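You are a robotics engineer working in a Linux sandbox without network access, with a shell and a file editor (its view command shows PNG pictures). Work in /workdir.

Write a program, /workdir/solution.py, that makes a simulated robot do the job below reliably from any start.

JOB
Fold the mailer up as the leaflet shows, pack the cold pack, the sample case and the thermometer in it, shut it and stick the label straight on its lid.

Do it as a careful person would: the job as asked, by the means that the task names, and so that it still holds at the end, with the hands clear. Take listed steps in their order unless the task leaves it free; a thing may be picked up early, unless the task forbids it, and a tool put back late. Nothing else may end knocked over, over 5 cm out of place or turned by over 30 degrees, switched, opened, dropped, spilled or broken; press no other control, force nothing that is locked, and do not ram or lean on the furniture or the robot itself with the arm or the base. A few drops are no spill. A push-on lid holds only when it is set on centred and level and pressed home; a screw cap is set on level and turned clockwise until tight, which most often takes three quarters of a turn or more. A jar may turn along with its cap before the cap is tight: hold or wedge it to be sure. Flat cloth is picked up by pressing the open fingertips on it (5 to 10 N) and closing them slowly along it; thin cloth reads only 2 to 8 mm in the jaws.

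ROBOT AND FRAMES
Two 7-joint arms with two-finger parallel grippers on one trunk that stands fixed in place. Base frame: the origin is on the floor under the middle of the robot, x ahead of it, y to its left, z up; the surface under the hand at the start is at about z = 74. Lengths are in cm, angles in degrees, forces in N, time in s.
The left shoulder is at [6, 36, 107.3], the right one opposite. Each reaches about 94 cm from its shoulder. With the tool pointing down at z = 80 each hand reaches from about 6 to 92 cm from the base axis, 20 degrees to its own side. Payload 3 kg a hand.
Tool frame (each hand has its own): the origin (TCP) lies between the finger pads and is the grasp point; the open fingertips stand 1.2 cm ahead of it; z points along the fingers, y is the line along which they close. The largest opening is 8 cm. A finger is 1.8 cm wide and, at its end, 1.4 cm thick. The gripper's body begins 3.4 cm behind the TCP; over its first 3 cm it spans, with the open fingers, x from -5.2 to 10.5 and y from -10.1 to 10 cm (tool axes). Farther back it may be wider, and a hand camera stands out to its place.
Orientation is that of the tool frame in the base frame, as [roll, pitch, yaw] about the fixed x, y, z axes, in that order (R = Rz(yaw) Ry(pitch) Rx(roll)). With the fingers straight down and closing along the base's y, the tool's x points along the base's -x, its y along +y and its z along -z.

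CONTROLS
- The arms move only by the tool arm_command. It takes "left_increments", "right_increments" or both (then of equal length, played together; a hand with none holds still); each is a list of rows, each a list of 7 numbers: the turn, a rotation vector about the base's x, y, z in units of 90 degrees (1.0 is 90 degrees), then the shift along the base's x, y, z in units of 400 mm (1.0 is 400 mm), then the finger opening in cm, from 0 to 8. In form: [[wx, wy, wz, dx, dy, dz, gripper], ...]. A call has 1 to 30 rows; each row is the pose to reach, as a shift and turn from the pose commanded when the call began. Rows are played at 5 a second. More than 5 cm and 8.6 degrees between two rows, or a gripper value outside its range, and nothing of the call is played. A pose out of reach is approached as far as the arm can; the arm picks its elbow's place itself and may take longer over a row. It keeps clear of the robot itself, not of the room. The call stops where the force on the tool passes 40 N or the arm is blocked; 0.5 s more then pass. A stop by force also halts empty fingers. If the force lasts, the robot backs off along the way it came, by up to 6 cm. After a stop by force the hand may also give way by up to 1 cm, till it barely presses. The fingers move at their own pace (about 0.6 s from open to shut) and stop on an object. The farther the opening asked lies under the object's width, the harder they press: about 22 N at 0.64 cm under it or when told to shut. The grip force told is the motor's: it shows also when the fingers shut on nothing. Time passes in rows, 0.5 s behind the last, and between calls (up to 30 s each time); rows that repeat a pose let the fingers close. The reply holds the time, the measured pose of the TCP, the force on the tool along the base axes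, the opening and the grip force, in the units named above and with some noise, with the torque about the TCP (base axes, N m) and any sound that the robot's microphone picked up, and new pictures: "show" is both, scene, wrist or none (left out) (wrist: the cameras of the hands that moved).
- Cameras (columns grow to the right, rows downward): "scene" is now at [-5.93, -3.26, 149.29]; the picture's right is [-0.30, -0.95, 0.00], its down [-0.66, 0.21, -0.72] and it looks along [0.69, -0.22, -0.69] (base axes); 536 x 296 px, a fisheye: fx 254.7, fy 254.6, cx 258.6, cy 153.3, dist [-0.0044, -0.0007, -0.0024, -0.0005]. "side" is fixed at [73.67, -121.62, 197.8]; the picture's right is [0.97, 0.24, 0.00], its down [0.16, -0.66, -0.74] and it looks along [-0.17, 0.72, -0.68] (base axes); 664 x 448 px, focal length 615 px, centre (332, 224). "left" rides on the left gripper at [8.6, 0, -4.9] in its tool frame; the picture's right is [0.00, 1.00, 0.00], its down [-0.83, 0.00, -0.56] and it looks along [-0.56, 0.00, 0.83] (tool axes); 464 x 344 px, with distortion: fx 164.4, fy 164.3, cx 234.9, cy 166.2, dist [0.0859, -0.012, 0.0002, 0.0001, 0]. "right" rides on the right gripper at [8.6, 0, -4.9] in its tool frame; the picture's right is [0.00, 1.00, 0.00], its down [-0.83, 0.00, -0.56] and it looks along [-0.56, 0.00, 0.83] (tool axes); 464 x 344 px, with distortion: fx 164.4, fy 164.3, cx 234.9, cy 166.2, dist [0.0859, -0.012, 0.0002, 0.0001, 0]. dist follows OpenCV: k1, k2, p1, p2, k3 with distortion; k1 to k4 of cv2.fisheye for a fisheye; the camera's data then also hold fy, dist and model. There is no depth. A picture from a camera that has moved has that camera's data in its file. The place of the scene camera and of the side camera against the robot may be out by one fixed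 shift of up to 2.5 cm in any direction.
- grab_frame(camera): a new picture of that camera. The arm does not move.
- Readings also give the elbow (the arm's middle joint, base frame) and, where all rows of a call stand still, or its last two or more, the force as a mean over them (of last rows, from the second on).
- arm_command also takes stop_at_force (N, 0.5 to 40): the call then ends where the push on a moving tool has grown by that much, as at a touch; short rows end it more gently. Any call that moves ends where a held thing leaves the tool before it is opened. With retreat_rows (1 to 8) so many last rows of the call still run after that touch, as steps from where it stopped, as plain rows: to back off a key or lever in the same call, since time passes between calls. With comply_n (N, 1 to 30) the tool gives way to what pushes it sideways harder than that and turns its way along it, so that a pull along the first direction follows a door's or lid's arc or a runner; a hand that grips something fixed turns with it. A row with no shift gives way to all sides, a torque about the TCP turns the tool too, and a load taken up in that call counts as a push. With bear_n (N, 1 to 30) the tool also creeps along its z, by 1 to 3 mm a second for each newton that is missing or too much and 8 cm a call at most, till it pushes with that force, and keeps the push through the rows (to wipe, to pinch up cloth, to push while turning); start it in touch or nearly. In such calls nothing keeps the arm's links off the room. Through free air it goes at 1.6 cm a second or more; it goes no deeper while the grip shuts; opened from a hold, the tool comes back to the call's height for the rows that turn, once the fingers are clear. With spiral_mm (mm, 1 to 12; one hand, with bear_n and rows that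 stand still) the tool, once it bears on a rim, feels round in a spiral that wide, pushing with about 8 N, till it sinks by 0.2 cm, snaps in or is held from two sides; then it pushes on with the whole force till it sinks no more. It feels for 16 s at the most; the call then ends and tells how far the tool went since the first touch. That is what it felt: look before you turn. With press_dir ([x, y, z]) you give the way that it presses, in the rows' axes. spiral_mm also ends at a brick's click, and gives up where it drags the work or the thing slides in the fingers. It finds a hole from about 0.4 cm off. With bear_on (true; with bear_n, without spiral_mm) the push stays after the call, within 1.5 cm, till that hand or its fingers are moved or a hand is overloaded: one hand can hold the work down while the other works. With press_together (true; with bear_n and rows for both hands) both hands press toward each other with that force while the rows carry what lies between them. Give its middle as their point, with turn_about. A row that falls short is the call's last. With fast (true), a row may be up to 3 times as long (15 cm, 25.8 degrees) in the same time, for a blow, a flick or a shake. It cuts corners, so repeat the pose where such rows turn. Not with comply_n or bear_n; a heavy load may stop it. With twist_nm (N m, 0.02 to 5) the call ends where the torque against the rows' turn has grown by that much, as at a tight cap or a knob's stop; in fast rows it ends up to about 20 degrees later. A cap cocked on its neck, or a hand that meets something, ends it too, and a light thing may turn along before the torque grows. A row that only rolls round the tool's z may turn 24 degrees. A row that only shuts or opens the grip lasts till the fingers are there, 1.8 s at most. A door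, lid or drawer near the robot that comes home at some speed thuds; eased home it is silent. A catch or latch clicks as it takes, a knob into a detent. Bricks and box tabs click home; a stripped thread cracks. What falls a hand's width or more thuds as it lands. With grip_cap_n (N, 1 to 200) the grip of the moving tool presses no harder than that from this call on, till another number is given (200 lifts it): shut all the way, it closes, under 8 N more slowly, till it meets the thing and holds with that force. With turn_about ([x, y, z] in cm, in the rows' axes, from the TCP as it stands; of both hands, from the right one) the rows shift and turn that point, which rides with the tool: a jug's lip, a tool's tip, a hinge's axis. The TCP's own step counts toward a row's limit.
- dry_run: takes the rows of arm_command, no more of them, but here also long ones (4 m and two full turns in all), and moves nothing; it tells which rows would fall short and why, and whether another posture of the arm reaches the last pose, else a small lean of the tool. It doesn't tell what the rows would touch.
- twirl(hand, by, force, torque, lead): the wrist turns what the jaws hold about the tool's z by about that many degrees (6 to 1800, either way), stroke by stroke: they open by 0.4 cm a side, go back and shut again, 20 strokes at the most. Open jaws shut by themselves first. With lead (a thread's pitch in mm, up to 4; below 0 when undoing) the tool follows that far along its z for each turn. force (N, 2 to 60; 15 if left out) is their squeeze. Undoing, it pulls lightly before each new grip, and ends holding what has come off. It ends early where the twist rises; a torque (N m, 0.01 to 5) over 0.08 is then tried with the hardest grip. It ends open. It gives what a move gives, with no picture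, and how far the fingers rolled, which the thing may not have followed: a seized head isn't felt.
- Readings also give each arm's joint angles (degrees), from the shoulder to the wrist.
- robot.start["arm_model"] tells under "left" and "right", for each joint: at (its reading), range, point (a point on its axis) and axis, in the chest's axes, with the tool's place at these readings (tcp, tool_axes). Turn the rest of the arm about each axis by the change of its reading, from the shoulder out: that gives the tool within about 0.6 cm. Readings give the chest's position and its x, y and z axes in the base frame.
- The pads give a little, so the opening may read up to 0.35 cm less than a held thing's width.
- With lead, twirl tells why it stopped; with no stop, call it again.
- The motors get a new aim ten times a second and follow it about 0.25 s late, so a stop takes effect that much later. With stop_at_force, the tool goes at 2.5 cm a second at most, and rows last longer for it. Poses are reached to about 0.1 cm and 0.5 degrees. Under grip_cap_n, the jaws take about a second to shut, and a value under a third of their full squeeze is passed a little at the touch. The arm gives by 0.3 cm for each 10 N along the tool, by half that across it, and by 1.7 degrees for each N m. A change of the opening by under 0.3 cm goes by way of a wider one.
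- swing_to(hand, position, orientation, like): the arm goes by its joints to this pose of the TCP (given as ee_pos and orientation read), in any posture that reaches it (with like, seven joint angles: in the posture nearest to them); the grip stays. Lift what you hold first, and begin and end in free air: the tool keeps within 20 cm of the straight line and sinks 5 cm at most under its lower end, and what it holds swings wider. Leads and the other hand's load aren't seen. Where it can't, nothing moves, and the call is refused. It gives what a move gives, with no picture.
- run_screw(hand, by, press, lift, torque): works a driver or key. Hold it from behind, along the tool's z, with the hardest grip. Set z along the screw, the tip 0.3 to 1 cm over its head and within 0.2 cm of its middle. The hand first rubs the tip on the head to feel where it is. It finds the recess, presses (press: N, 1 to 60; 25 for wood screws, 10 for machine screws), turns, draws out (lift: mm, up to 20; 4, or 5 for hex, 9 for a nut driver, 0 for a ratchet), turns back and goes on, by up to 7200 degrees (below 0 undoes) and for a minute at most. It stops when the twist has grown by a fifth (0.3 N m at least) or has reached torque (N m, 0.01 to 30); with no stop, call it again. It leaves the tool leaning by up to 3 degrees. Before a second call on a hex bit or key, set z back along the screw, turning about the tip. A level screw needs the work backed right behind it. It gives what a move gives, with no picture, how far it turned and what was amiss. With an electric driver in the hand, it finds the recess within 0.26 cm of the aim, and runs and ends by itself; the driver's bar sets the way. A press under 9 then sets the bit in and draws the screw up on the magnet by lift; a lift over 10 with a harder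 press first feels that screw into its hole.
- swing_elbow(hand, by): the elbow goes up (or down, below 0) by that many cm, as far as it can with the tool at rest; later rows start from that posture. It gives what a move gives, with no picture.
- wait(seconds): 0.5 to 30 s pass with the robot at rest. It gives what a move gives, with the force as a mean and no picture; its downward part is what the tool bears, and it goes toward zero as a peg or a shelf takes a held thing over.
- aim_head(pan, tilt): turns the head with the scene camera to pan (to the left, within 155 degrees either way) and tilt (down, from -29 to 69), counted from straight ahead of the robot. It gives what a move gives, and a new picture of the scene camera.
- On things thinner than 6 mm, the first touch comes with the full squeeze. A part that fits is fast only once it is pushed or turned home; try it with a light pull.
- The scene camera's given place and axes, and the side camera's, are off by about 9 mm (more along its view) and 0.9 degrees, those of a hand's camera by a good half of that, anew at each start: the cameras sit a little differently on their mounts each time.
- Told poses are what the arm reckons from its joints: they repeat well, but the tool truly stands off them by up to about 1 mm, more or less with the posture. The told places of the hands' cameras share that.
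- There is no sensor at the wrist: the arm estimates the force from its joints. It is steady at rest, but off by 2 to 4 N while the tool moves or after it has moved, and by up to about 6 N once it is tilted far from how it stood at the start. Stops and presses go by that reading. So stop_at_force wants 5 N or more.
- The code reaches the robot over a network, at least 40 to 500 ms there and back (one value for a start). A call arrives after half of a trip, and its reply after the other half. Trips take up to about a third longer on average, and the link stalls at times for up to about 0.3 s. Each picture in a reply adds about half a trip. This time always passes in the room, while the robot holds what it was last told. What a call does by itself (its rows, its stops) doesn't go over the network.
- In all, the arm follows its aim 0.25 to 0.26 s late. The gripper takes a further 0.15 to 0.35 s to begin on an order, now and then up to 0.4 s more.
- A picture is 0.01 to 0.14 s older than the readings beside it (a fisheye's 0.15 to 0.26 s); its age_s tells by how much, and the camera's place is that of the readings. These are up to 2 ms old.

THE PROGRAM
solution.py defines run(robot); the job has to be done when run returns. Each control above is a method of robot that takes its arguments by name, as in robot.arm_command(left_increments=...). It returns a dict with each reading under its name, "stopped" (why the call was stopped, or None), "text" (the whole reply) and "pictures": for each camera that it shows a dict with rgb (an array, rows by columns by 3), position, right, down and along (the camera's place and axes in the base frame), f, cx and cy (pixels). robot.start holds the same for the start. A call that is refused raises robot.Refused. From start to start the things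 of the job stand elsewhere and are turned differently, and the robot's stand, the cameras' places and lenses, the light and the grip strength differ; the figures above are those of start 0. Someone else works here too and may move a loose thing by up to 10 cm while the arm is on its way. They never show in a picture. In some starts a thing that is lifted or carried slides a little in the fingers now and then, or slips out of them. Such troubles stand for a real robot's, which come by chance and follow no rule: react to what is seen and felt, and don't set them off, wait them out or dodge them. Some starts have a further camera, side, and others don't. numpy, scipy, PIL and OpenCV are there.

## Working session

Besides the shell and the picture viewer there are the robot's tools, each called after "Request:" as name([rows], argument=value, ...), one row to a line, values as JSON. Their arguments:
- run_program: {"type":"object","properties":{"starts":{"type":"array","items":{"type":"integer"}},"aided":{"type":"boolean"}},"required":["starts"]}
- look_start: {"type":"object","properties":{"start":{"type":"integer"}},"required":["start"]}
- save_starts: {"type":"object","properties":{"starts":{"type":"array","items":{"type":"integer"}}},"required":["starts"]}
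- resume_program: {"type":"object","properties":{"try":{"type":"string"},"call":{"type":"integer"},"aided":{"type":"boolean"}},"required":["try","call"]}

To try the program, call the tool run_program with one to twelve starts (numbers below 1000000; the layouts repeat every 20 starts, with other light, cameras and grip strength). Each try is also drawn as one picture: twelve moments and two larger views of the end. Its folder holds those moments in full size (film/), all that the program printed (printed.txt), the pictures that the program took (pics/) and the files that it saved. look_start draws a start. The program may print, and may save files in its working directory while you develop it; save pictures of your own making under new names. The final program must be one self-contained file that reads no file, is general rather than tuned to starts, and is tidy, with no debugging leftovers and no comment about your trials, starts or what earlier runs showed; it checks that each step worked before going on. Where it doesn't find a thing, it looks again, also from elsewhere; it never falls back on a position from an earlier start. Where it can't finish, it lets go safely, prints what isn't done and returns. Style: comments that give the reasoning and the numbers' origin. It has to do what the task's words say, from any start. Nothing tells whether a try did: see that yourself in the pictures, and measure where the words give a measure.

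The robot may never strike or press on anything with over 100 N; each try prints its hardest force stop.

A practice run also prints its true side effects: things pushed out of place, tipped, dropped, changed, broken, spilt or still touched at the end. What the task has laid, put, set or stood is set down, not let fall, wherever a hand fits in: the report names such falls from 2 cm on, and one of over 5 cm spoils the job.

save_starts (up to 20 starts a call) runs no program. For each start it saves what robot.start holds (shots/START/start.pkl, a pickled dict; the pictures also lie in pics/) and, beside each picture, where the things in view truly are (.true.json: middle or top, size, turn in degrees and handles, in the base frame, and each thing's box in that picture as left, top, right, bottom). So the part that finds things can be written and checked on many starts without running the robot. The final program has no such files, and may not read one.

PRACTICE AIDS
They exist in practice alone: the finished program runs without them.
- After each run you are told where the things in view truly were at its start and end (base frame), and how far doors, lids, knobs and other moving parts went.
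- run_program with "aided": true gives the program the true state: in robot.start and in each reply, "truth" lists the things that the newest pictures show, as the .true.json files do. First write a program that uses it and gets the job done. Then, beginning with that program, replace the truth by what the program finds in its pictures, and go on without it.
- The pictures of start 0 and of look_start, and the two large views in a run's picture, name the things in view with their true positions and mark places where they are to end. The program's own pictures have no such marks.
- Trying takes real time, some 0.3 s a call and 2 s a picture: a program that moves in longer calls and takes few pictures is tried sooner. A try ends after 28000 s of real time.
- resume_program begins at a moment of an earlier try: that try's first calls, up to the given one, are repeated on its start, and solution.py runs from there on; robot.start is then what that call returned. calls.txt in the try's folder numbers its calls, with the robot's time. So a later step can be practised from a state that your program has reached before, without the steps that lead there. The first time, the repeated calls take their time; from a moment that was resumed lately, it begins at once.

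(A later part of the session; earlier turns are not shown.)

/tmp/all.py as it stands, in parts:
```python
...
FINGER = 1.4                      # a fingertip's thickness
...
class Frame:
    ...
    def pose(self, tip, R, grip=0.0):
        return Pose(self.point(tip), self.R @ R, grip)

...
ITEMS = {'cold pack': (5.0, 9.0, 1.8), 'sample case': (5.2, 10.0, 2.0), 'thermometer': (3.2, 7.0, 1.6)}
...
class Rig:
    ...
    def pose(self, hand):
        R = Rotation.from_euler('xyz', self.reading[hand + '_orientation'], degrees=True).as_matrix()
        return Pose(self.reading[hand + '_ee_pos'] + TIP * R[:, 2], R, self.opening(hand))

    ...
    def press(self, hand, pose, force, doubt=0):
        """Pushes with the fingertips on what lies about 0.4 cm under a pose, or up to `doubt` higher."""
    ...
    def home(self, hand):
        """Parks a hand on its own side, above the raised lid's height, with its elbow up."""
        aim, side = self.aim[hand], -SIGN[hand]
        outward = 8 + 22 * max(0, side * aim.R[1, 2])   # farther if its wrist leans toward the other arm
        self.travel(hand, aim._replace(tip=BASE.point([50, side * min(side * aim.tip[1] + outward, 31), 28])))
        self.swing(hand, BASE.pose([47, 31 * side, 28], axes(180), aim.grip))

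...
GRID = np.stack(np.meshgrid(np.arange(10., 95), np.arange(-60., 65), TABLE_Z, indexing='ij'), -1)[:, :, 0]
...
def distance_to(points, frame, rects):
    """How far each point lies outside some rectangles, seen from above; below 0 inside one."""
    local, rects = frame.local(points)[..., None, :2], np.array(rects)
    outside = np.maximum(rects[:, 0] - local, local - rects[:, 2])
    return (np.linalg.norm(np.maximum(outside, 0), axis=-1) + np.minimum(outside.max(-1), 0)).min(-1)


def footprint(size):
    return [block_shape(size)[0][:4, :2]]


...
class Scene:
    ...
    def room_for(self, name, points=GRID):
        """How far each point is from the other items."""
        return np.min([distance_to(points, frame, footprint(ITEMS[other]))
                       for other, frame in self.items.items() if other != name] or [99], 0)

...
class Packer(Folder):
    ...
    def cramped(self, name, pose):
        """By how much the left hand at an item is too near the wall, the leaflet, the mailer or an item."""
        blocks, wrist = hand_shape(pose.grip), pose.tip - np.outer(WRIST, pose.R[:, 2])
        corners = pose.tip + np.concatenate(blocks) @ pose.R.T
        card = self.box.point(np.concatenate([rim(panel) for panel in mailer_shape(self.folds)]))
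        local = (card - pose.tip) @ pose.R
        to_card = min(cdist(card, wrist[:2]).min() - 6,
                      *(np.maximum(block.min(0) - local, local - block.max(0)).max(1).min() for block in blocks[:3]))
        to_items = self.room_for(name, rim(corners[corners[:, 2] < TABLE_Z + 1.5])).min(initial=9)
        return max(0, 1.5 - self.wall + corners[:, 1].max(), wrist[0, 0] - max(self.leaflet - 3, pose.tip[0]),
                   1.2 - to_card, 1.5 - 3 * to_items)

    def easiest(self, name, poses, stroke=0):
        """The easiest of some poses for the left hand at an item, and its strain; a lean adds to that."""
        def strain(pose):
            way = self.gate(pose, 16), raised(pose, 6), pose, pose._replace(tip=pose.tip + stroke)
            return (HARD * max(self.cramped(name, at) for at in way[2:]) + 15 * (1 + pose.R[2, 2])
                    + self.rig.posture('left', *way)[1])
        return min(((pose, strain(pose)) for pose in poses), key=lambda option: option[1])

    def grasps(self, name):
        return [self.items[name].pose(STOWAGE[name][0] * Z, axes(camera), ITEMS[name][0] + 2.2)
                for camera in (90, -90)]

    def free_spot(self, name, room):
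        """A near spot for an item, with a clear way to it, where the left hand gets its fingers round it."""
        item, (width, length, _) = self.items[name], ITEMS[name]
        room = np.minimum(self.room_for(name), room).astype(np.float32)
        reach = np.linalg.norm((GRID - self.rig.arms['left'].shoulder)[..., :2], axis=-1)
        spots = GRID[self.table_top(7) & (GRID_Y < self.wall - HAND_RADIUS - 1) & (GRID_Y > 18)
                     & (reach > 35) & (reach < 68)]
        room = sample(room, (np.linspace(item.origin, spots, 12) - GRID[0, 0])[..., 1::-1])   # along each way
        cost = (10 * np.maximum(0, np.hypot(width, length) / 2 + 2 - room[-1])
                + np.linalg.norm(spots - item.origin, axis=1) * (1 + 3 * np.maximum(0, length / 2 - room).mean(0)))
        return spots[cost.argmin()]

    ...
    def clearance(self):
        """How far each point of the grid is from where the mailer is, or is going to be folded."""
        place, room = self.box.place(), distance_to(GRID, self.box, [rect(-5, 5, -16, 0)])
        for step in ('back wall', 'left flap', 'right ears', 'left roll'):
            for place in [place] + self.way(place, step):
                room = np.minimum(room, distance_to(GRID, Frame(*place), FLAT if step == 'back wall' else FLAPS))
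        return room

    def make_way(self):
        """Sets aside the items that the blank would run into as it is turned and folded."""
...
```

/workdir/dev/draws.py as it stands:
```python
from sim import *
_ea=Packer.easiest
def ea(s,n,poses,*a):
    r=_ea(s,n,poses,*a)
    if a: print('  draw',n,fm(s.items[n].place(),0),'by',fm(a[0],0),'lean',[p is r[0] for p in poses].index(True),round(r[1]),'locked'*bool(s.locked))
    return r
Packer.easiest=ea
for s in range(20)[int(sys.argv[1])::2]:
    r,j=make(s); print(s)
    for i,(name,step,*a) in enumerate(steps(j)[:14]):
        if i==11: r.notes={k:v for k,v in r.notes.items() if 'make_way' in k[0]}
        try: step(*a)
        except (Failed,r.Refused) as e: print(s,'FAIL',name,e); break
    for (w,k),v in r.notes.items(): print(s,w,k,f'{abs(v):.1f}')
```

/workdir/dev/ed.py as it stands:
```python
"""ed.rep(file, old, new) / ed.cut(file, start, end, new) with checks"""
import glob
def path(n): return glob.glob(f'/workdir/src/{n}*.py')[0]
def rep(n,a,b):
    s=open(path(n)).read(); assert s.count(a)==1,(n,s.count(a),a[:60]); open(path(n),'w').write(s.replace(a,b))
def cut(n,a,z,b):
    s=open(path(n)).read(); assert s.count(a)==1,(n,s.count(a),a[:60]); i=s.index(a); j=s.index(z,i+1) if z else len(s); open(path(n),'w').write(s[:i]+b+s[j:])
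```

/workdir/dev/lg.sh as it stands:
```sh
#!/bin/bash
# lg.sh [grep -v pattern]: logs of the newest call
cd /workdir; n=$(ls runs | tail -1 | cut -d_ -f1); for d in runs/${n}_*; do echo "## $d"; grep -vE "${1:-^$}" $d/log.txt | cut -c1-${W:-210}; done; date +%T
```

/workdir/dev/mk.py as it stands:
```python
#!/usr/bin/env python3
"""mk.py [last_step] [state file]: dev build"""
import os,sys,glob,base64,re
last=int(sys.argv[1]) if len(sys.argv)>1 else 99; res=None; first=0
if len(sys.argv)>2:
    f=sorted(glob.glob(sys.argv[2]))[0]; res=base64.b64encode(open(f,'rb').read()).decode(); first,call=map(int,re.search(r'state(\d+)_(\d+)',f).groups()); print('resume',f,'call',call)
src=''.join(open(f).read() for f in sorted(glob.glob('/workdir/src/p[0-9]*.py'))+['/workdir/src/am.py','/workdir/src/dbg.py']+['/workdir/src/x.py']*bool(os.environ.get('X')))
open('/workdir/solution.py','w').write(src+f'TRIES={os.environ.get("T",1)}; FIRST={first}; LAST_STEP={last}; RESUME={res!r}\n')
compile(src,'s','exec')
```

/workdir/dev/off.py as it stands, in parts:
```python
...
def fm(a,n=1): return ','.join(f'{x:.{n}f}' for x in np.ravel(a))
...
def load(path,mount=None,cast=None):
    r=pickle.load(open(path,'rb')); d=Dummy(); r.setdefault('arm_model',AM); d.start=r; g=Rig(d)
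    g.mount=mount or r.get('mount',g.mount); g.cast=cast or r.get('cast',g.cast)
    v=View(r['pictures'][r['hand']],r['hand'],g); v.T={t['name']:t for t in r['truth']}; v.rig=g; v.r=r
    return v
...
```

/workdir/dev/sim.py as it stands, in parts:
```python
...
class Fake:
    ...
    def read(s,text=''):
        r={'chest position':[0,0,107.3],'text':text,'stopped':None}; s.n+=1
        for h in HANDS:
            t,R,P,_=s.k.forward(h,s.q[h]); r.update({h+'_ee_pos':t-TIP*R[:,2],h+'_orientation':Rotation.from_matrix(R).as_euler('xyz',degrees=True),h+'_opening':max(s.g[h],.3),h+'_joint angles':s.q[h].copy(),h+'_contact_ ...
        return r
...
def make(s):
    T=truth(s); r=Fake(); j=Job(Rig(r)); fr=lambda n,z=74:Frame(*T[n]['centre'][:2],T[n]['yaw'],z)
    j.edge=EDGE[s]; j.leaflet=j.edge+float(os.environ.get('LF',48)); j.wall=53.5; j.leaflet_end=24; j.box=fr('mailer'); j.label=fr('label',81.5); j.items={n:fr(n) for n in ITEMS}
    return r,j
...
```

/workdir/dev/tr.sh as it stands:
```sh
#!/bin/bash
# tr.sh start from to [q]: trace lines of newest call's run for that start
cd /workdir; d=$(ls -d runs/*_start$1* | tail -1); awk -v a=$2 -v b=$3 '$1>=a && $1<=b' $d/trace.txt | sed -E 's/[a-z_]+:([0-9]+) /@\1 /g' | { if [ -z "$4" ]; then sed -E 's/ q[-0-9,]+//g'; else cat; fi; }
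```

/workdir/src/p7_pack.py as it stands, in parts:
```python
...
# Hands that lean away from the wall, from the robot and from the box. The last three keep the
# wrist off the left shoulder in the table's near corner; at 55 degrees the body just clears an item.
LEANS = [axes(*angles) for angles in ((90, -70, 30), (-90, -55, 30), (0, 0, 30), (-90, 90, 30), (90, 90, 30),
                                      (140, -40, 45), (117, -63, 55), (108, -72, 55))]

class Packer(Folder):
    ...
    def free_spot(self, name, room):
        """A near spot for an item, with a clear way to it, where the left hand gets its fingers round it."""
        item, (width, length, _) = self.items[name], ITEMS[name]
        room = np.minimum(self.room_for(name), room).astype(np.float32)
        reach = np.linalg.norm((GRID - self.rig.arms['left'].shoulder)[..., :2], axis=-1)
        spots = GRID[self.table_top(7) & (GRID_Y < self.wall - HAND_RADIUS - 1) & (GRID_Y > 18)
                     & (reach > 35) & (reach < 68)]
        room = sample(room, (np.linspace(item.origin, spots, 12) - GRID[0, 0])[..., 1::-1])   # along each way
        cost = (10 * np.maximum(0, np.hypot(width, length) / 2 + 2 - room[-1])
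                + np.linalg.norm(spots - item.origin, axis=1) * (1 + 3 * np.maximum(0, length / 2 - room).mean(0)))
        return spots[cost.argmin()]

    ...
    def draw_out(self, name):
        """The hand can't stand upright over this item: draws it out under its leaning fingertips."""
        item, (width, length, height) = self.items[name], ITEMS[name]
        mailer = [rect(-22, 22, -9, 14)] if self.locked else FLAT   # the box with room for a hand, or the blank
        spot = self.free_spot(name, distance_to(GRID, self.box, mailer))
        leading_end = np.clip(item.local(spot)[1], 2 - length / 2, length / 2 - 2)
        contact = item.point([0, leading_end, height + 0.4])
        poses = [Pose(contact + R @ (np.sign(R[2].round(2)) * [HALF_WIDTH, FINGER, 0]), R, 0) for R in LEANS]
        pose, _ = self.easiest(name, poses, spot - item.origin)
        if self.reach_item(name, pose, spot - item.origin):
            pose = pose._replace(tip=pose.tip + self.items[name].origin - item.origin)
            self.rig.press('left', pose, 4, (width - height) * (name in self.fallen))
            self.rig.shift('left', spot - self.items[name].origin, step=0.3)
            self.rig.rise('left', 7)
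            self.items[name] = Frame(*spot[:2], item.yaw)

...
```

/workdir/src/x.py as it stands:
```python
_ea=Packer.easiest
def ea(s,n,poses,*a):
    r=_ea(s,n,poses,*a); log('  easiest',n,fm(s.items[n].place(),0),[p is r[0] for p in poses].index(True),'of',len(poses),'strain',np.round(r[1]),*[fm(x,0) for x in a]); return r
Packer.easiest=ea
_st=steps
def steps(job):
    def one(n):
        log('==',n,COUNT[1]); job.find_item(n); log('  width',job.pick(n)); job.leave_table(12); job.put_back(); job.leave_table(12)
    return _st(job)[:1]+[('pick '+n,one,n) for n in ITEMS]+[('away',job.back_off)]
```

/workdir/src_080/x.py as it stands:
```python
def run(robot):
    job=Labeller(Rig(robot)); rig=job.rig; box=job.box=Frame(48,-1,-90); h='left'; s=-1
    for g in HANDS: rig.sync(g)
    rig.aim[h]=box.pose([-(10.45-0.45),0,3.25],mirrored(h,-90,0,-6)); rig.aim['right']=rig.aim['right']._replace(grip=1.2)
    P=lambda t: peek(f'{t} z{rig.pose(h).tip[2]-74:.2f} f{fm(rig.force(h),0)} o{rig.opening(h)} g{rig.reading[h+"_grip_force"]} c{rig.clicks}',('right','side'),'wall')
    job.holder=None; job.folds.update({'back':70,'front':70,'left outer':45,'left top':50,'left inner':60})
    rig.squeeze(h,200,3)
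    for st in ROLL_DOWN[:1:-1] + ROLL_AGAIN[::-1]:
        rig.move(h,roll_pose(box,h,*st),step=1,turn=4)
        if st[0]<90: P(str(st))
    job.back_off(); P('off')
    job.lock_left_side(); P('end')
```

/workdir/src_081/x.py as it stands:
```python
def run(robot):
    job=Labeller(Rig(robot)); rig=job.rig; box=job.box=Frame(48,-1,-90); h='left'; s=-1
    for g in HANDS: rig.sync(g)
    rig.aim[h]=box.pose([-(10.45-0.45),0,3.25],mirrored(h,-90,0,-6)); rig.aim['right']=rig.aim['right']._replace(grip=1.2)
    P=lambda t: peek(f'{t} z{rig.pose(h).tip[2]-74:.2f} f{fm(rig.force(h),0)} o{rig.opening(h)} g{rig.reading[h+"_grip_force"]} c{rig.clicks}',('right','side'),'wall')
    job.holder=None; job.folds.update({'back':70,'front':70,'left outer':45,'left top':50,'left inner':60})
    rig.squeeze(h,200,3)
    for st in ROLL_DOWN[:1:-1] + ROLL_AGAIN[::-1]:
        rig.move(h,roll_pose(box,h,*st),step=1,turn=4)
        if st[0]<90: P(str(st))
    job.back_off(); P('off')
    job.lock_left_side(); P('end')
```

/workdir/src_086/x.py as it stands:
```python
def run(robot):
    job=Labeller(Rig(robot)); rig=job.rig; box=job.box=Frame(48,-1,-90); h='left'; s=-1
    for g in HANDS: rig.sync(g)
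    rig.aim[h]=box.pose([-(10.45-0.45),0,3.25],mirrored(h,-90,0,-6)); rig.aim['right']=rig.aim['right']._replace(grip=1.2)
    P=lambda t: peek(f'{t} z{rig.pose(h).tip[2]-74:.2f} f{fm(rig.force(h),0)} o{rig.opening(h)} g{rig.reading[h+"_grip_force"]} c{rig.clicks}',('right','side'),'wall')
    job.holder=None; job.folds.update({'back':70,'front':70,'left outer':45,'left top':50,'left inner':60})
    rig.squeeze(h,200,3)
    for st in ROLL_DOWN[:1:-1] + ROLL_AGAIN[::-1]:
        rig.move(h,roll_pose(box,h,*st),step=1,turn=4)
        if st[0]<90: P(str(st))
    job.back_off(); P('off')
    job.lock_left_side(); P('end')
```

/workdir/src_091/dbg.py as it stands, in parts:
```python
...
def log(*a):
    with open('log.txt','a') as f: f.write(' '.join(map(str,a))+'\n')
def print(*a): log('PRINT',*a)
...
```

```bash
cd /workdir/dev; cat > t.py <<'E'
from off import *
for run in ('093_start107','093_start112','093_start116','093_start78','093_start111'):
  last=None
  for f in sorted(glob.glob(f'/workdir/runs/{run}/k*.pkl'))[9:24]:
    r=pickle.load(open(f,'rb')); T={t['name']:t for t in r['truth']}
    s=' '.join(n[:2]+' '+fm([*T[n]['centre'][:2],T[n]['yaw']],0) for n in ITEMS if n in T)
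    if s!=last: print(run,f[-7:-4],fm(r['left_ee_pos'],0),s)
    last=s
E
python3 t.py
```

```text
093_start107 010 48,30,107 co 56,30,17 sa 29,49,-103 th 27,38,59
093_start107 015 41,40,82 co 56,30,17 sa 33,46,-105 th 27,38,59
093_start107 017 41,40,82 co 56,30,17 sa 39,41,-104 th 27,38,59
093_start107 020 41,32,82 co 56,30,17 sa 39,41,-104 th 40,32,59
093_start112 010 48,30,107 co 48,34,38 sa 39,44,85 th 50,47,38
093_start112 015 41,38,82 co 50,28,40 sa 39,44,84 th 50,47,38
093_start112 017 41,38,82 co 51,28,40 sa 41,38,85 th 50,47,38
093_start112 020 52,38,82 co 51,28,40 sa 41,38,85 th 52,38,38
093_start116 010 48,30,107 co 47,39,95 sa 30,34,149 th 28,22,90
093_start116 015 52,28,82 co 48,39,94 sa 51,28,147 th 28,22,90
093_start116 021 41,31,82 co 48,39,94 sa 51,28,147 th 41,31,90
093_start78 010 48,30,107 co 38,47,113 sa 56,30,134 th 37,34,62
093_start78 013 43,40,82 co 40,45,112 sa 56,30,134 th 37,34,62
093_start78 015 43,40,82 co 40,44,111 sa 56,30,134 th 37,34,62
093_start78 017 43,40,82 co 43,40,111 sa 56,30,134 th 37,34,62
093_start78 018 48,30,103 co 43,40,111 sa 56,30,134 th 33,39,56
093_start78 022 41,31,82 co 43,40,111 sa 56,30,134 th 41,31,55
093_start111 010 48,30,107 co 44,33,166 sa 35,39,-167 th 26,40,-44
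093_start111 015 41,40,82 co 46,33,152 sa 41,40,-168 th 26,40,-44
093_start111 018 48,30,103 co 46,33,152 sa 41,40,-168 th 27,33,-40
093_start111 020 41,33,83 co 46,33,150 sa 42,42,-151 th 41,33,-40
093_start111 021 41,33,83 co 46,33,150 sa 42,42,-151 th 40,33,-40
093_start111 022 41,33,83 co 46,33,150 sa 42,42,-151 th 41,33,-40
093_start111 024 41,33,83 co 46,33,150 sa 42,42,-150 th 41,33,-40
```

```bash
cd /workdir/dev; cat > e.py <<'E'
from ed import *
rep('p7',"self.rig.press('left', pose, 4, (width - height) * (name in self.fallen))","self.rig.press('left', pose, 8, (width - height) * (name in self.fallen))   # the arm errs by 4 N")
rep('p7',"cost = (10 * np.maximum","cost = (25 * np.maximum")
E
python3 e.py; cd ..; sed -i "s/for n in ITEMS\]+/for n in ITEMS if n in sel(job)]+/" src/x.py; python3 - <<'E'
s=open('/workdir/src/x.py').read()
s=s.replace(" if n in sel(job)","").replace("        log('==',n,","        if job.easiest(n,job.grasps(n))[1]<20: return\n        log('==',n,")
open('/workdir/src/x.py','w').write(s)
E
X=1 T=3 dev/mk.py
```

```text
(no output)
```

Request:
run_program(starts=[107,111,112,78], aided=true)

```text
start 107: the program ran to its end; ended at 187 s after 97 calls; force stops 0; side effects: none; picture: runs/094_start107/film.png
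truly, at the start (base frame, cm): mailer middle [33.6, -3.4, 74.1], turned -101.0 degrees; cold pack middle [55.7, 29.5, 74.9], turned 17.0 degrees; mailer inside top [34.0, -3.5, 74.3], turned -101.0 degrees; sample case middle [29.0, 49.3, 75.0], turned -103.0 degrees; thermometer middle [27.1, 37.9, 74.8], turned 59.0 degrees; label middle [35.1, -34.9, 81.5], turned -88.0 degrees; mailer lid middle [52.2, -7.0, 74.1], turned to -0.0 degrees (shut 90.0, open 0.0); mailer tuck flap middle [61.1, -8.7, 74.1], turned to -0.0 degrees (shut 90.0, open 0.0); mailer right lid wing middle [50.2, -18.4, 74.1], turned to 0.0 degrees (shut 90.0, open 0.0); mailer back wall middle [43.0, -5.3, 74.1], turned to -0.0 degrees (shut 90.0, open 0.0); mailer left lid wing middle [54.5, 4.3, 74.1], turned to 0.0 degrees (shut 90.0, open 0.0); mailer right back ear middle [40.5, -17.9, 74.1], turned to 0.0 degrees (shut 90.0, open 0.0); mailer left back ear middle [45.3, 7.4, 74.1], turned to 0.0 degrees (shut 90.0, open 0.0); mailer leaflet middle [79.6, 0.0, 87.3], turned -90.0 degrees; mailer left inner wall middle [37.5, 16.6, 74.1], turned to 0.0 degrees (shut 90.0, open 0.0); mailer right outer wall middle [31.1, -16.7, 74.1], turned to 0.0 degrees (shut 90.0, open 0.0)
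truly, at the end (base frame, cm): mailer middle [33.6, -3.4, 74.1], turned -101.0 degrees; cold pack middle [55.7, 29.5, 74.9], turned 17.0 degrees; mailer inside top [34.0, -3.5, 74.3], turned -101.0 degrees; sample case middle [39.0, 41.6, 75.0], turned -103.0 degrees; thermometer middle [40.7, 32.2, 74.8], turned 57.0 degrees; label middle [35.1, -34.9, 81.5], turned -88.0 degrees; label feeder middle [38.6, -34.8, 77.7], turned -88.0 degrees; mailer right lid wing middle [50.2, -18.4, 74.1], turned to 0.0 degrees (shut 90.0, open 0.0); mailer right back ear middle [40.5, -17.9, 74.1], turned to 0.0 degrees (shut 90.0, open 0.0); mailer left inner wall middle [37.5, 16.6, 74.1], turned to 0.0 degrees (shut 90.0, open 0.0); mailer right inner wall middle [29.8, -23.5, 74.1], turned to 0.0 degrees (shut 90.0, open 0.0); mailer right wall top middle [30.4, -20.1, 74.1], turned to 0.0 degrees (shut 90.0, open 0.0); mailer left wall top middle [36.8, 13.2, 74.1], turned to 0.0 degrees (shut 90.0, open 0.0); mailer right outer wall middle [31.1, -16.7, 74.1], turned to 0.0 degrees (shut 90.0, open 0.0); mailer left back ear middle [45.3, 7.4, 74.1], turned to 0.0 degrees (shut 90.0, open 0.0); mailer left outer wall middle [36.2, 9.8, 74.1], turned to 0.0 degrees (shut 90.0, open 0.0)
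truly, parts that move: mailer lid turns from 90 (shut) to 0 (open) degrees: -0 at the start, -0 to -0 on the way, -0 at the end; mailer tuck flap turns from 90 (shut) to 0 (open) degrees: -0 at the start, -0 to -0 on the way, -0 at the end; mailer right lid wing turns from 90 (shut) to 0 (open) degrees: 0 at the start, 0 to 0 on the way, 0 at the end; mailer back wall turns from 90 (shut) to 0 (open) degrees: -0 at the start, -0 to -0 on the way, -0 at the end; mailer left lid wing turns from 90 (shut) to 0 (open) degrees: 0 at the start, 0 to 0 on the way, 0 at the end; mailer right back ear turns from 90 (shut) to 0 (open) degrees: 0 at the start, 0 to 0 on the way, 0 at the end; mailer left back ear turns from 90 (shut) to 0 (open) degrees: 0 at the start, 0 to 0 on the way, 0 at the end; mailer left inner wall turns from 90 (shut) to 0 (open) degrees: 0 at the start, 0 to 0 on the way, 0 at the end

start 111: the program ran to its end; ended at 208 s after 101 calls; force stops 0; side effects: none; picture: runs/094_start111/film.png
truly, at the start (base frame, cm): mailer middle [38.5, 5.9, 74.1], turned -60.0 degrees; cold pack middle [44.0, 33.1, 74.9], turned 166.0 degrees; mailer inside top [38.8, 6.1, 74.3], turned -60.0 degrees; sample case middle [34.6, 38.7, 75.0], turned -167.0 degrees; thermometer middle [25.6, 40.4, 74.8], turned -44.0 degrees; label middle [31.8, -35.0, 81.5], turned -129.0 degrees; mailer right back ear middle [53.0, -0.6, 74.1], turned to 0.0 degrees (shut 90.0, open 0.0); mailer right lid wing middle [60.7, 5.4, 74.1], turned to 0.0 degrees (shut 90.0, open 0.0); mailer back wall middle [46.8, 10.7, 74.1], turned to -0.0 degrees (shut 90.0, open 0.0); mailer right outer wall middle [45.2, -5.8, 74.1], turned to 0.0 degrees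 (shut 90.0, open 0.0); mailer right wall top middle [46.9, -8.8, 74.1], turned to 0.0 degrees (shut 90.0, open 0.0); mailer lid middle [54.9, 15.3, 74.1], turned to -0.0 degrees (shut 90.0, open 0.0); mailer right inner wall middle [48.6, -11.8, 74.1], turned to 0.0 degrees (shut 90.0, open 0.0); mailer leaflet middle [79.6, 0.0, 87.3], turned -90.0 degrees; mailer tuck flap middle [62.7, 19.8, 74.1], turned to -0.0 degrees (shut 90.0, open 0.0); mailer right front ear middle [36.7, -9.9, 74.1], turned to -0.0 degrees (shut 90.0, open 0.0)
truly, at the end (base frame, cm): mailer middle [38.5, 5.4, 74.2], turned -62.0 degrees; cold pack middle [49.3, 30.7, 74.9], turned 107.0 degrees; mailer inside top [38.8, 5.6, 74.3], turned -62.0 degrees; sample case middle [54.9, 39.8, 75.0], turned -167.0 degrees; thermometer middle [40.9, 39.5, 74.8], turned -42.0 degrees; label middle [31.8, -35.0, 81.5], turned -129.0 degrees; label feeder middle [34.6, -37.2, 77.7], turned -129.0 degrees; mailer left lid wing middle [50.0, 24.5, 74.2], turned to 0.0 degrees (shut 90.0, open 0.0); mailer left back ear middle [40.9, 21.2, 74.2], turned to 0.0 degrees (shut 90.0, open 0.0); mailer right inner wall middle [47.9, -12.7, 74.2], turned to -0.0 degrees (shut 90.0, open 0.0); mailer lid middle [55.3, 14.2, 74.2], turned to -0.0 degrees (shut 90.0, open 0.0); mailer left inner wall middle [29.0, 23.5, 74.2], turned to -0.0 degrees (shut 90.0, open 0.0); mailer left wall top middle [30.6, 20.5, 74.2], turned to -0.0 degrees (shut 90.0, open 0.0); mailer left outer wall middle [32.2, 17.4, 74.2], turned to 0.0 degrees (shut 90.0, open 0.0); mailer tuck flap middle [63.3, 18.4, 74.1], turned to -0.0 degrees (shut 90.0, open 0.0); mailer back wall middle [47.0, 9.9, 74.2], turned to 0.0 degrees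 (shut 90.0, open 0.0)
truly, parts that move: mailer right back ear turns from 90 (shut) to 0 (open) degrees: 0 at the start, 0 to 0 on the way, 0 at the end; mailer right lid wing turns from 90 (shut) to 0 (open) degrees: 0 at the start, 0 to 0 on the way, 0 at the end; mailer back wall turns from 90 (shut) to 0 (open) degrees: -0 at the start, -0 to -0 on the way, 0 at the end; mailer right outer wall turns from 90 (shut) to 0 (open) degrees: 0 at the start, 0 to 0 on the way, 0 at the end; mailer right wall top turns from 90 (shut) to 0 (open) degrees: 0 at the start, 0 to 0 on the way, -0 at the end; mailer lid turns from 90 (shut) to 0 (open) degrees: -0 at the start, -0 to -0 on the way, -0 at the end; mailer right inner wall turns from 90 (shut) to 0 (open) degrees: 0 at the start, 0 to 0 on the way, -0 at the end; mailer tuck flap turns from 90 (shut) to 0 (open) degrees: -0 at the start, -0 to -0 on the way, -0 at the end

start 112: the program ran to its end; ended at 237 s after 116 calls; force stops 0; side effects: none; picture: runs/094_start112/film.png
truly, at the start (base frame, cm): mailer middle [39.2, 4.1, 74.1], turned -113.0 degrees; cold pack middle [48.1, 34.2, 74.9], turned 38.0 degrees; mailer inside top [39.6, 3.9, 74.3], turned -113.0 degrees; sample case middle [38.7, 44.4, 75.0], turned 85.0 degrees; thermometer middle [49.7, 47.3, 74.8], turned 38.0 degrees; label middle [61.5, -30.8, 81.5], turned -80.0 degrees; mailer left inner wall middle [47.3, 22.9, 74.1], turned to 0.0 degrees (shut 90.0, open 0.0); mailer left wall top middle [45.9, 19.7, 74.1], turned to 0.0 degrees (shut 90.0, open 0.0); mailer back wall middle [48.0, 0.3, 74.1], turned to -0.0 degrees (shut 90.0, open 0.0); mailer lid middle [56.7, -3.4, 74.1], turned to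 -0.0 degrees (shut 90.0, open 0.0); mailer right back ear middle [42.9, -11.4, 74.1], turned to 0.0 degrees (shut 90.0, open 0.0); mailer left front ear middle [35.6, 19.6, 74.1], turned to -0.0 degrees (shut 90.0, open 0.0); mailer right lid wing middle [52.2, -14.0, 74.1], turned to 0.0 degrees (shut 90.0, open 0.0); mailer left outer wall middle [44.6, 16.5, 74.1], turned to 0.0 degrees (shut 90.0, open 0.0); mailer right outer wall middle [33.9, -8.3, 74.1], turned to 0.0 degrees (shut 90.0, open 0.0); mailer left back ear middle [53.0, 12.2, 74.1], turned to 0.0 degrees (shut 90.0, open 0.0)
truly, at the end (base frame, cm): mailer middle [39.2, 4.1, 74.1], turned -113.0 degrees; cold pack middle [70.7, 26.2, 74.9], turned 38.0 degrees; mailer inside top [39.6, 3.9, 74.3], turned -113.0 degrees; sample case middle [41.9, 36.2, 75.0], turned 85.0 degrees; thermometer middle [53.0, 36.0, 74.8], turned 35.0 degrees; label middle [61.5, -30.8, 81.5], turned -80.0 degrees; mailer left inner wall middle [47.3, 22.9, 74.1], turned to 0.0 degrees (shut 90.0, open 0.0); mailer left wall top middle [45.9, 19.7, 74.1], turned to 0.0 degrees (shut 90.0, open 0.0); label feeder middle [65.0, -30.2, 77.7], turned -80.0 degrees; mailer left outer wall middle [44.6, 16.5, 74.1], turned to 0.0 degrees (shut 90.0, open 0.0); mailer left front ear middle [35.6, 19.6, 74.1], turned to -0.0 degrees (shut 90.0, open 0.0); mailer right lid wing middle [52.2, -14.0, 74.1], turned to 0.0 degrees (shut 90.0, open 0.0); mailer left back ear middle [53.0, 12.2, 74.1], turned to 0.0 degrees (shut 90.0, open 0.0); mailer right back ear middle [42.9, -11.4, 74.1], turned to 0.0 degrees (shut 90.0, open 0.0); mailer right inner wall middle [31.2, -14.7, 74.1], turned to 0.0 degrees (shut 90.0,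 open 0.0); mailer right wall top middle [32.6, -11.5, 74.1], turned to 0.0 degrees (shut 90.0, open 0.0)
truly, parts that move: mailer left inner wall turns from 90 (shut) to 0 (open) degrees: 0 at the start, 0 to 0 on the way, 0 at the end; mailer left wall top turns from 90 (shut) to 0 (open) degrees: 0 at the start, 0 to 0 on the way, 0 at the end; mailer back wall turns from 90 (shut) to 0 (open) degrees: -0 at the start, -0 to -0 on the way, -0 at the end; mailer lid turns from 90 (shut) to 0 (open) degrees: -0 at the start, -0 to -0 on the way, -0 at the end; mailer right back ear turns from 90 (shut) to 0 (open) degrees: 0 at the start, 0 to 0 on the way, 0 at the end; mailer left front ear turns from 90 (shut) to 0 (open) degrees: -0 at the start, -0 to -0 on the way, -0 at the end; mailer right lid wing turns from 90 (shut) to 0 (open) degrees: 0 at the start, 0 to 0 on the way, 0 at the end; mailer left outer wall turns from 90 (shut) to 0 (open) degrees: 0 at the start, 0 to 0 on the way, 0 at the end

start 78: the program ran to its end; ended at 257 s after 115 calls; force stops 0; side effects: none; picture: runs/094_start78/film.png
truly, at the start (base frame, cm): mailer middle [39.9, 3.3, 74.1], turned -88.0 degrees; cold pack middle [38.3, 47.2, 74.9], turned 113.0 degrees; mailer inside top [40.3, 3.3, 74.3], turned -88.0 degrees; sample case middle [56.4, 30.2, 75.0], turned 134.0 degrees; thermometer middle [36.6, 33.5, 74.8], turned 62.0 degrees; label middle [60.3, -27.2, 81.5], turned -114.0 degrees; mailer left inner wall middle [39.0, 23.7, 74.1], turned to 0.0 degrees (shut 90.0, open 0.0); mailer left wall top middle [39.2, 20.3, 74.1], turned to 0.0 degrees (shut 90.0, open 0.0); mailer right lid wing middle [59.4, -7.4, 74.1], turned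 to 0.0 degrees (shut 90.0, open 0.0); mailer left back ear middle [48.8, 16.6, 74.1], turned to 0.0 degrees (shut 90.0, open 0.0); label feeder middle [63.5, -28.6, 77.7], turned -114.0 degrees; mailer leaflet middle [83.6, -1.7, 87.3], turned -92.0 degrees; mailer left outer wall middle [39.3, 16.8, 74.1], turned to 0.0 degrees (shut 90.0, open 0.0); mailer right back ear middle [49.8, -9.1, 74.1], turned to 0.0 degrees (shut 90.0, open 0.0); mailer left lid wing middle [58.5, 15.6, 74.1], turned to 0.0 degrees (shut 90.0, open 0.0); mailer lid middle [58.8, 4.1, 74.1], turned to 0.0 degrees (shut 90.0, open 0.0)
truly, at the end (base frame, cm): mailer middle [39.9, 3.3, 74.1], turned -88.0 degrees; cold pack middle [41.7, 42.0, 74.9], turned 109.0 degrees; mailer inside top [40.3, 3.3, 74.3], turned -88.0 degrees; sample case middle [56.4, 30.2, 75.0], turned 134.0 degrees; thermometer middle [41.7, 32.8, 74.8], turned 62.0 degrees; label middle [60.3, -27.2, 81.5], turned -114.0 degrees; label feeder middle [63.5, -28.6, 77.7], turned -114.0 degrees; mailer left inner wall middle [39.0, 23.7, 74.1], turned to 0.0 degrees (shut 90.0, open 0.0); mailer left wall top middle [39.2, 20.3, 74.1], turned to 0.0 degrees (shut 90.0, open 0.0); mailer left back ear middle [48.8, 16.6, 74.1], turned to 0.0 degrees (shut 90.0, open 0.0); mailer right inner wall middle [40.7, -17.1, 74.1], turned to 0.0 degrees (shut 90.0, open 0.0); mailer left outer wall middle [39.3, 16.8, 74.1], turned to 0.0 degrees (shut 90.0, open 0.0); mailer right wall top middle [40.6, -13.7, 74.1], turned to 0.0 degrees (shut 90.0, open 0.0); mailer left lid wing middle [58.5, 15.6, 74.1], turned to 0.0 degrees (shut 90.0, open 0.0); mailer right outer wall middle [40.5, -10.2, 74.1], turned to 0.0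 degrees (shut 90.0, open 0.0); mailer right back ear middle [49.8, -9.1, 74.1], turned to 0.0 degrees (shut 90.0, open 0.0)
truly, parts that move: mailer left inner wall turns from 90 (shut) to 0 (open) degrees: 0 at the start, 0 to 0 on the way, 0 at the end; mailer left wall top turns from 90 (shut) to 0 (open) degrees: 0 at the start, 0 to 0 on the way, 0 at the end; mailer right lid wing turns from 90 (shut) to 0 (open) degrees: 0 at the start, 0 to 0 on the way, 0 at the end; mailer left back ear turns from 90 (shut) to 0 (open) degrees: 0 at the start, 0 to 0 on the way, 0 at the end; mailer left outer wall turns from 90 (shut) to 0 (open) degrees: 0 at the start, 0 to 0 on the way, 0 at the end; mailer right back ear turns from 90 (shut) to 0 (open) degrees: 0 at the start, 0 to 0 on the way, 0 at the end; mailer left lid wing turns from 90 (shut) to 0 (open) degrees: 0 at the start, 0 to 0 on the way, 0 at the end; mailer lid turns from 90 (shut) to 0 (open) degrees: 0 at the start, 0 to 0 on the way, 0 at the end
```

```bash
cd /workdir; W=150 dev/lg.sh '^  k|table|== 0|of 1' | sed 's/easiest //; s/sample case/sc/; s/thermometer/th/; s/cold pack/cp/' | uniq; for s in 107 111 112 78; do dev/tr.sh $s 0 200 | cut -c1-58 | grep -B1 '@1659 l'|grep -v '^--'; echo; done
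```

```text
## runs/094_start107
  cp 56,30,17 0 of 2 strain 0.0
  sc 29,49,78 0 of 2 strain 703.0
== sc 32
  sc 29,49,-102 1 of 2 strain 698.0
  sc 29,49,-102 6 of 8 strain 10.0 12,-9,0
  sc 41,40,-102 1 of 2 strain 0.0
  width 5.14
  th 27,38,59 0 of 2 strain inf
== th 61
  th 27,38,59 0 of 2 strain inf
  th 27,38,59 2 of 8 strain 2.0 14,-6,0
  th 41,32,59 0 of 2 strain 0.0
  width 3.15
## runs/094_start111
  cp 44,33,-19 0 of 2 strain 0.0
  sc 35,39,12 0 of 2 strain 34.0
== sc 33
  sc 35,39,12 0 of 2 strain 34.0
  sc 35,39,12 0 of 8 strain 5.0 20,1,0
  sc 55,40,12 0 of 2 strain 0.0
  width 5.14
  th 26,41,-46 0 of 2 strain inf
== th 64
  th 26,41,-46 0 of 2 strain inf
  th 26,41,-46 5 of 8 strain 6.0 15,-1,0
  th 41,40,-46 1 of 2 strain 0.0
  width 3.14
## runs/094_start112
  cp 48,34,38 0 of 2 strain 0.0
  sc 39,44,-95 1 of 2 strain 544.0
== sc 32
  sc 39,44,-95 1 of 2 strain 544.0
  sc 39,44,-95 7 of 8 strain 10.0 23,-8,0
  sc 62,36,-95 1 of 2 strain 0.0
  sc 39,44,85 0 of 2 strain 527.0
  sc 39,44,85 6 of 8 strain 9.0 3,-8,0
  sc 42,36,85 1 of 2 strain 0.0
  width 5.17
  th 50,47,38 0 of 2 strain 741.0
== th 79
  th 50,47,38 0 of 2 strain 742.0
  th 50,47,38 7 of 8 strain 10.0 3,-11,0
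  th 53,36,38 0 of 2 strain 0.0
  width 3.12
## runs/094_start78
  cp 38,47,-67 0 of 2 strain 469.0
== cp 32
  cp 38,47,112 1 of 2 strain 478.0
  cp 38,47,112 6 of 8 strain 10.0 5,-7,0
  cp 43,40,112 1 of 2 strain 0.0
  cp 39,46,-53 0 of 2 strain 310.0
  cp 39,46,-53 6 of 8 strain 9.0 4,-6,0
  cp 39,46,112 1 of 2 strain 403.0
  cp 39,46,112 6 of 8 strain 9.0 4,-6,0
  cp 43,40,112 1 of 2 strain 0.0
  width 4.97
  sc 56,30,-46 1 of 2 strain 0.0
  th 37,33,-116 1 of 2 strain 41.0
== th 79
  th 37,33,-117 1 of 2 strain 41.0
  th 37,33,-117 2 of 8 strain 2.0 5,-0,0
  th 42,33,-117 1 of 2 strain 0.0
  width 3.13
05:56:52
42 @1669 @1658 l:32.31,48.13,77.43 f2,-0,6 o0.0 r:46.98,-3
43 @1669 @1659 l:39.29,42.63,77.40 f1,4,5 o0.0 r:46.98,-31
44 @1669 @1659 l:44.16,38.82,77.38 f-2,5,6 o0.0 r:46.98,-3
71 @1669 @1658 l:28.49,37.27,77.08 f-0,-2,14 o0.0 r:46.99,
72 @1669 @1659 l:36.51,33.72,77.08 f-4,3,13 o0.0 r:46.98,-
73 @1669 @1659 l:41.99,31.33,77.07 f-3,3,11 o0.0 r:46.99,-

43 @1669 @1658 l:34.26,36.00,77.70 f-0,1,9 o0.0 r:47.00,-3
44 @1669 @1659 l:43.21,36.51,77.70 f-0,-0,10 o0.0 r:46.99,
45 @1669 @1659 l:52.18,36.99,77.70 f1,0,8 o0.0 r:46.98,-31
46 @1669 @1659 l:54.47,37.12,77.71 f-2,-0,9 o0.0 r:46.99,-
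75 @1669 @1658 l:26.75,41.91,77.08 f0,2,5 o0.0 r:47.00,-31
76 @1669 @1659 l:35.73,41.27,77.09 f-4,2,6 o0.0 r:47.00,-3
77 @1669 @1659 l:42.30,40.81,77.09 f-1,-2,4 o0.0 r:47.00,-

42 @1669 @1658 l:41.90,43.51,77.36 f-0,1,5 o0.0 r:47.07,-3
43 @1669 @1659 l:50.23,40.59,77.34 f-1,1,7 o0.0 r:47.06,-3
44 @1669 @1659 l:58.71,37.57,77.35 f-2,2,7 o0.0 r:47.06,-3
45 @1669 @1659 l:65.14,35.28,77.31 f-1,2,5 o0.0 r:47.07,-3
61 @1669 @1658 l:42.69,43.28,77.35 f0,2,9 o0.0 r:47.07,-30
62 @1669 @1659 l:45.08,35.40,77.35 f1,4,9 o0.0 r:47.07,-30
90 @1669 @1658 l:50.94,45.50,76.96 f0,3,8 o0.0 r:47.04,-30
91 @1669 @1659 l:53.29,37.15,76.94 f-0,4,10 o0.0 r:47.03,-
92 @1669 @1659 l:54.07,34.30,76.94 f-1,5,10 o0.0 r:47.03,-

42 @1669 @1658 l:40.33,47.48,77.25 f3,-0,5 o0.0 r:47.05,-3
43 @1669 @1659 l:45.00,40.33,77.11 f4,1,-1 o0.0 r:47.05,-3
59 @1669 @1658 l:40.44,46.31,77.22 f2,2,6 o0.0 r:47.05,-30
60 @1669 @1659 l:44.55,40.00,77.19 f1,0,3 o0.0 r:47.05,-30
90 @1669 @1658 l:37.94,33.00,77.11 f0,2,10 o0.0 r:47.03,-3
91 @1669 @1659 l:43.11,32.32,77.12 f-0,0,11 o0.0 r:47.03,-
```

```bash
cd /workdir/dev; cat > e.py <<'E'
from ed import *
rep('p7',"(140, -40, 45), (117, -63, 55), (108, -72, 55)","(140, -40, 42), (120, -60, 48), (110, -70, 49)")
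rep('p7',"at 55 degrees the body just clears an item.","past 50 degrees, the body would lie on an item.")
E
python3 e.py; python3 draws.py 0 > /tmp/a.txt & python3 draws.py 1 > /tmp/b.txt; wait; cat /tmp/a.txt /tmp/b.txt | grep -vE '^[0-9]+$|lean [012] '; cd ..; X=1 T=3 dev/mk.py
```

```text
  draw sample case 46,45,-59 by 0,-5,0 lean 5 5 locked
  draw thermometer 44,47,-26 by 0,-7,0 lean 6 7 locked
  draw sample case 39,44,85 by 2,-4,0 lean 5 5 locked
  draw cold pack 38,47,113 by 5,-7,0 lean 6 8 locked
  draw thermometer 44,44,95 by -0,-4,0 lean 5 5 locked
  draw cold pack 62,40,-144 by 4,0,0 lean 3 5 locked
5 pack:1756 reach_item:1633 wrist 49.8
5 pack:1756 draw_out:1658 wrist 49.8
5 pack:1756 draw_out:1659 wrist 49.8
5 pack:1756 draw_out:1660 wrist 49.8
5 pack:1756 leave_table:1645 wrist 49.6
  draw sample case 29,49,-103 by 12,-9,0 lean 7 11 locked
  draw thermometer 26,40,-44 by 15,-0,0 lean 5 5 locked
  draw thermometer 45,44,-53 by 0,-4,0 lean 5 5 locked
```

```bash
cd /workdir/dev; cat > e.py <<'E'
from ed import *
rep('p7',"""        return max(0, 1.5 - self.wall + corners[:, 1].max(), wrist[0, 0] - max(self.leaflet - 3, pose.tip[0]),
                   1.2 - to_card, 1.5 - 3 * to_items)""","""        to_wall = self.wall - max(corners[:, 1].max(), wrist[0, 1] + 6)
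        to_leaflet = max(self.leaflet - 3, pose.tip[0]) - wrist[0, 0]
        return max(0, 1.5 - to_wall, -to_leaflet, 1.2 - to_card, 1.5 - 3 * to_items)""")
rep('p7',"room = np.minimum(self.room_for(name), room).astype(np.float32)","room = np.minimum(self.room_for(name) - FINGER, room).astype(np.float32)")
E
python3 e.py; python3 draws.py 0 > /tmp/a.txt & python3 draws.py 1 > /tmp/b.txt; wait; cat /tmp/a.txt /tmp/b.txt | grep -vE '^[0-9]+$'; cat > t.py <<'E'
from sim import *
for s in range(20):
    r,j=make(s); j.rig.home('left'); j.rig.home('right'); before=dict(j.items); room=j.clearance(); j.make_way()
    out=[]
    for n in ITEMS:
        if j.items[n] is not before[n]:
            under=distance_to(GRID,j.items[n],footprint(ITEMS[n]))<.5
            out.append(f'{n[:2]} {fm(before[n].origin[:2],0)}->{fm(j.items[n].origin[:2],0)} gap {room[under].min():.1f}/{j.room_for(n)[under].min():.1f}')
    if out: print(s,*out,sep=' | ')
E
cp t.py ways.py; python3 t.py
```

```text
  draw sample case 46,45,-59 by 0,-5,0 lean 5 5 locked
  draw sample case 43,44,91 by 11,-4,0 lean 0 5 locked
  draw cold pack 34,32,127 by 8,-0,0 lean 2 2 
  draw thermometer 44,47,-26 by 0,-7,0 lean 6 7 locked
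  draw sample case 38,40,101 by 4,0,0 lean 2 3 locked
  draw sample case 39,44,85 by 2,-4,0 lean 5 5 locked
  draw thermometer 50,47,38 by 0,-7,0 lean 1 4 locked
  draw thermometer 62,43,110 by -0,-3,0 lean 1 3 locked
  draw thermometer 28,22,90 by 13,7,0 lean 2 2 
  draw sample case 30,34,149 by 11,0,0 lean 2 2 locked
  draw cold pack 38,47,113 by 8,-7,0 lean 6 8 locked
  draw thermometer 37,34,62 by 4,-0,0 lean 2 2 locked
  draw thermometer 44,44,95 by -0,-4,0 lean 5 5 locked
  draw sample case 34,32,-101 by 6,-0,0 lean 2 2 
  draw cold pack 62,40,-144 by 4,0,0 lean 0 268 locked
  draw sample case 29,49,-103 by 12,-9,0 lean 7 11 locked
  draw thermometer 27,38,59 by 14,0,0 lean 2 2 locked
  draw sample case 35,39,-167 by 6,0,0 lean 2 2 locked
  draw thermometer 26,40,-44 by 15,-0,0 lean 5 5 locked
  draw sample case 30,25,161 by 10,2,0 lean 2 2 locked
  draw thermometer 58,44,-56 by 0,-4,0 lean 1 3 locked
  draw thermometer 45,44,-53 by 0,-4,0 lean 5 5 locked
0 | th 54,23->65,29 gap 3.0/3.4
1 | sa 40,28->41,35 gap 0.5/1.7
2 | co 57,34->56,40 gap 3.5/3.5 | sa 69,26->73,26 gap 3.0/7.9
3 | th 39,21->41,31 gap 3.5/5.2
4 | th 42,27->42,34 gap 2.6/3.6
5 | co 48,36->62,40 gap 3.0/2.0 | sa 34,32->41,32 gap -4.4/9.1 | th 58,29->57,35 gap -1.0/1.9
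6 | sa 44,35->45,34 gap -1.5/3.1
7 | co 56,30->58,32 gap 3.0/23.2
8 | co 34,32->41,40 gap -1.5/-1.1 | sa 51,38->58,39 gap 2.6/6.9
10 | th 56,26->61,27 gap 2.6/5.7
12 | co 48,34->60,40 gap 6.4/3.8
14 | sa 60,22->66,29 gap 5.1/4.3
15 | sa 65,24->73,32 gap 9.2/3.7
16 | th 28,22->59,34 gap 4.4/3.9
17 | sa 54,25->50,34 gap 2.5/4.5
18 | sa 56,30->62,37 gap 2.6/16.6
19 | sa 60,30->61,40 gap 2.0/1.5
```

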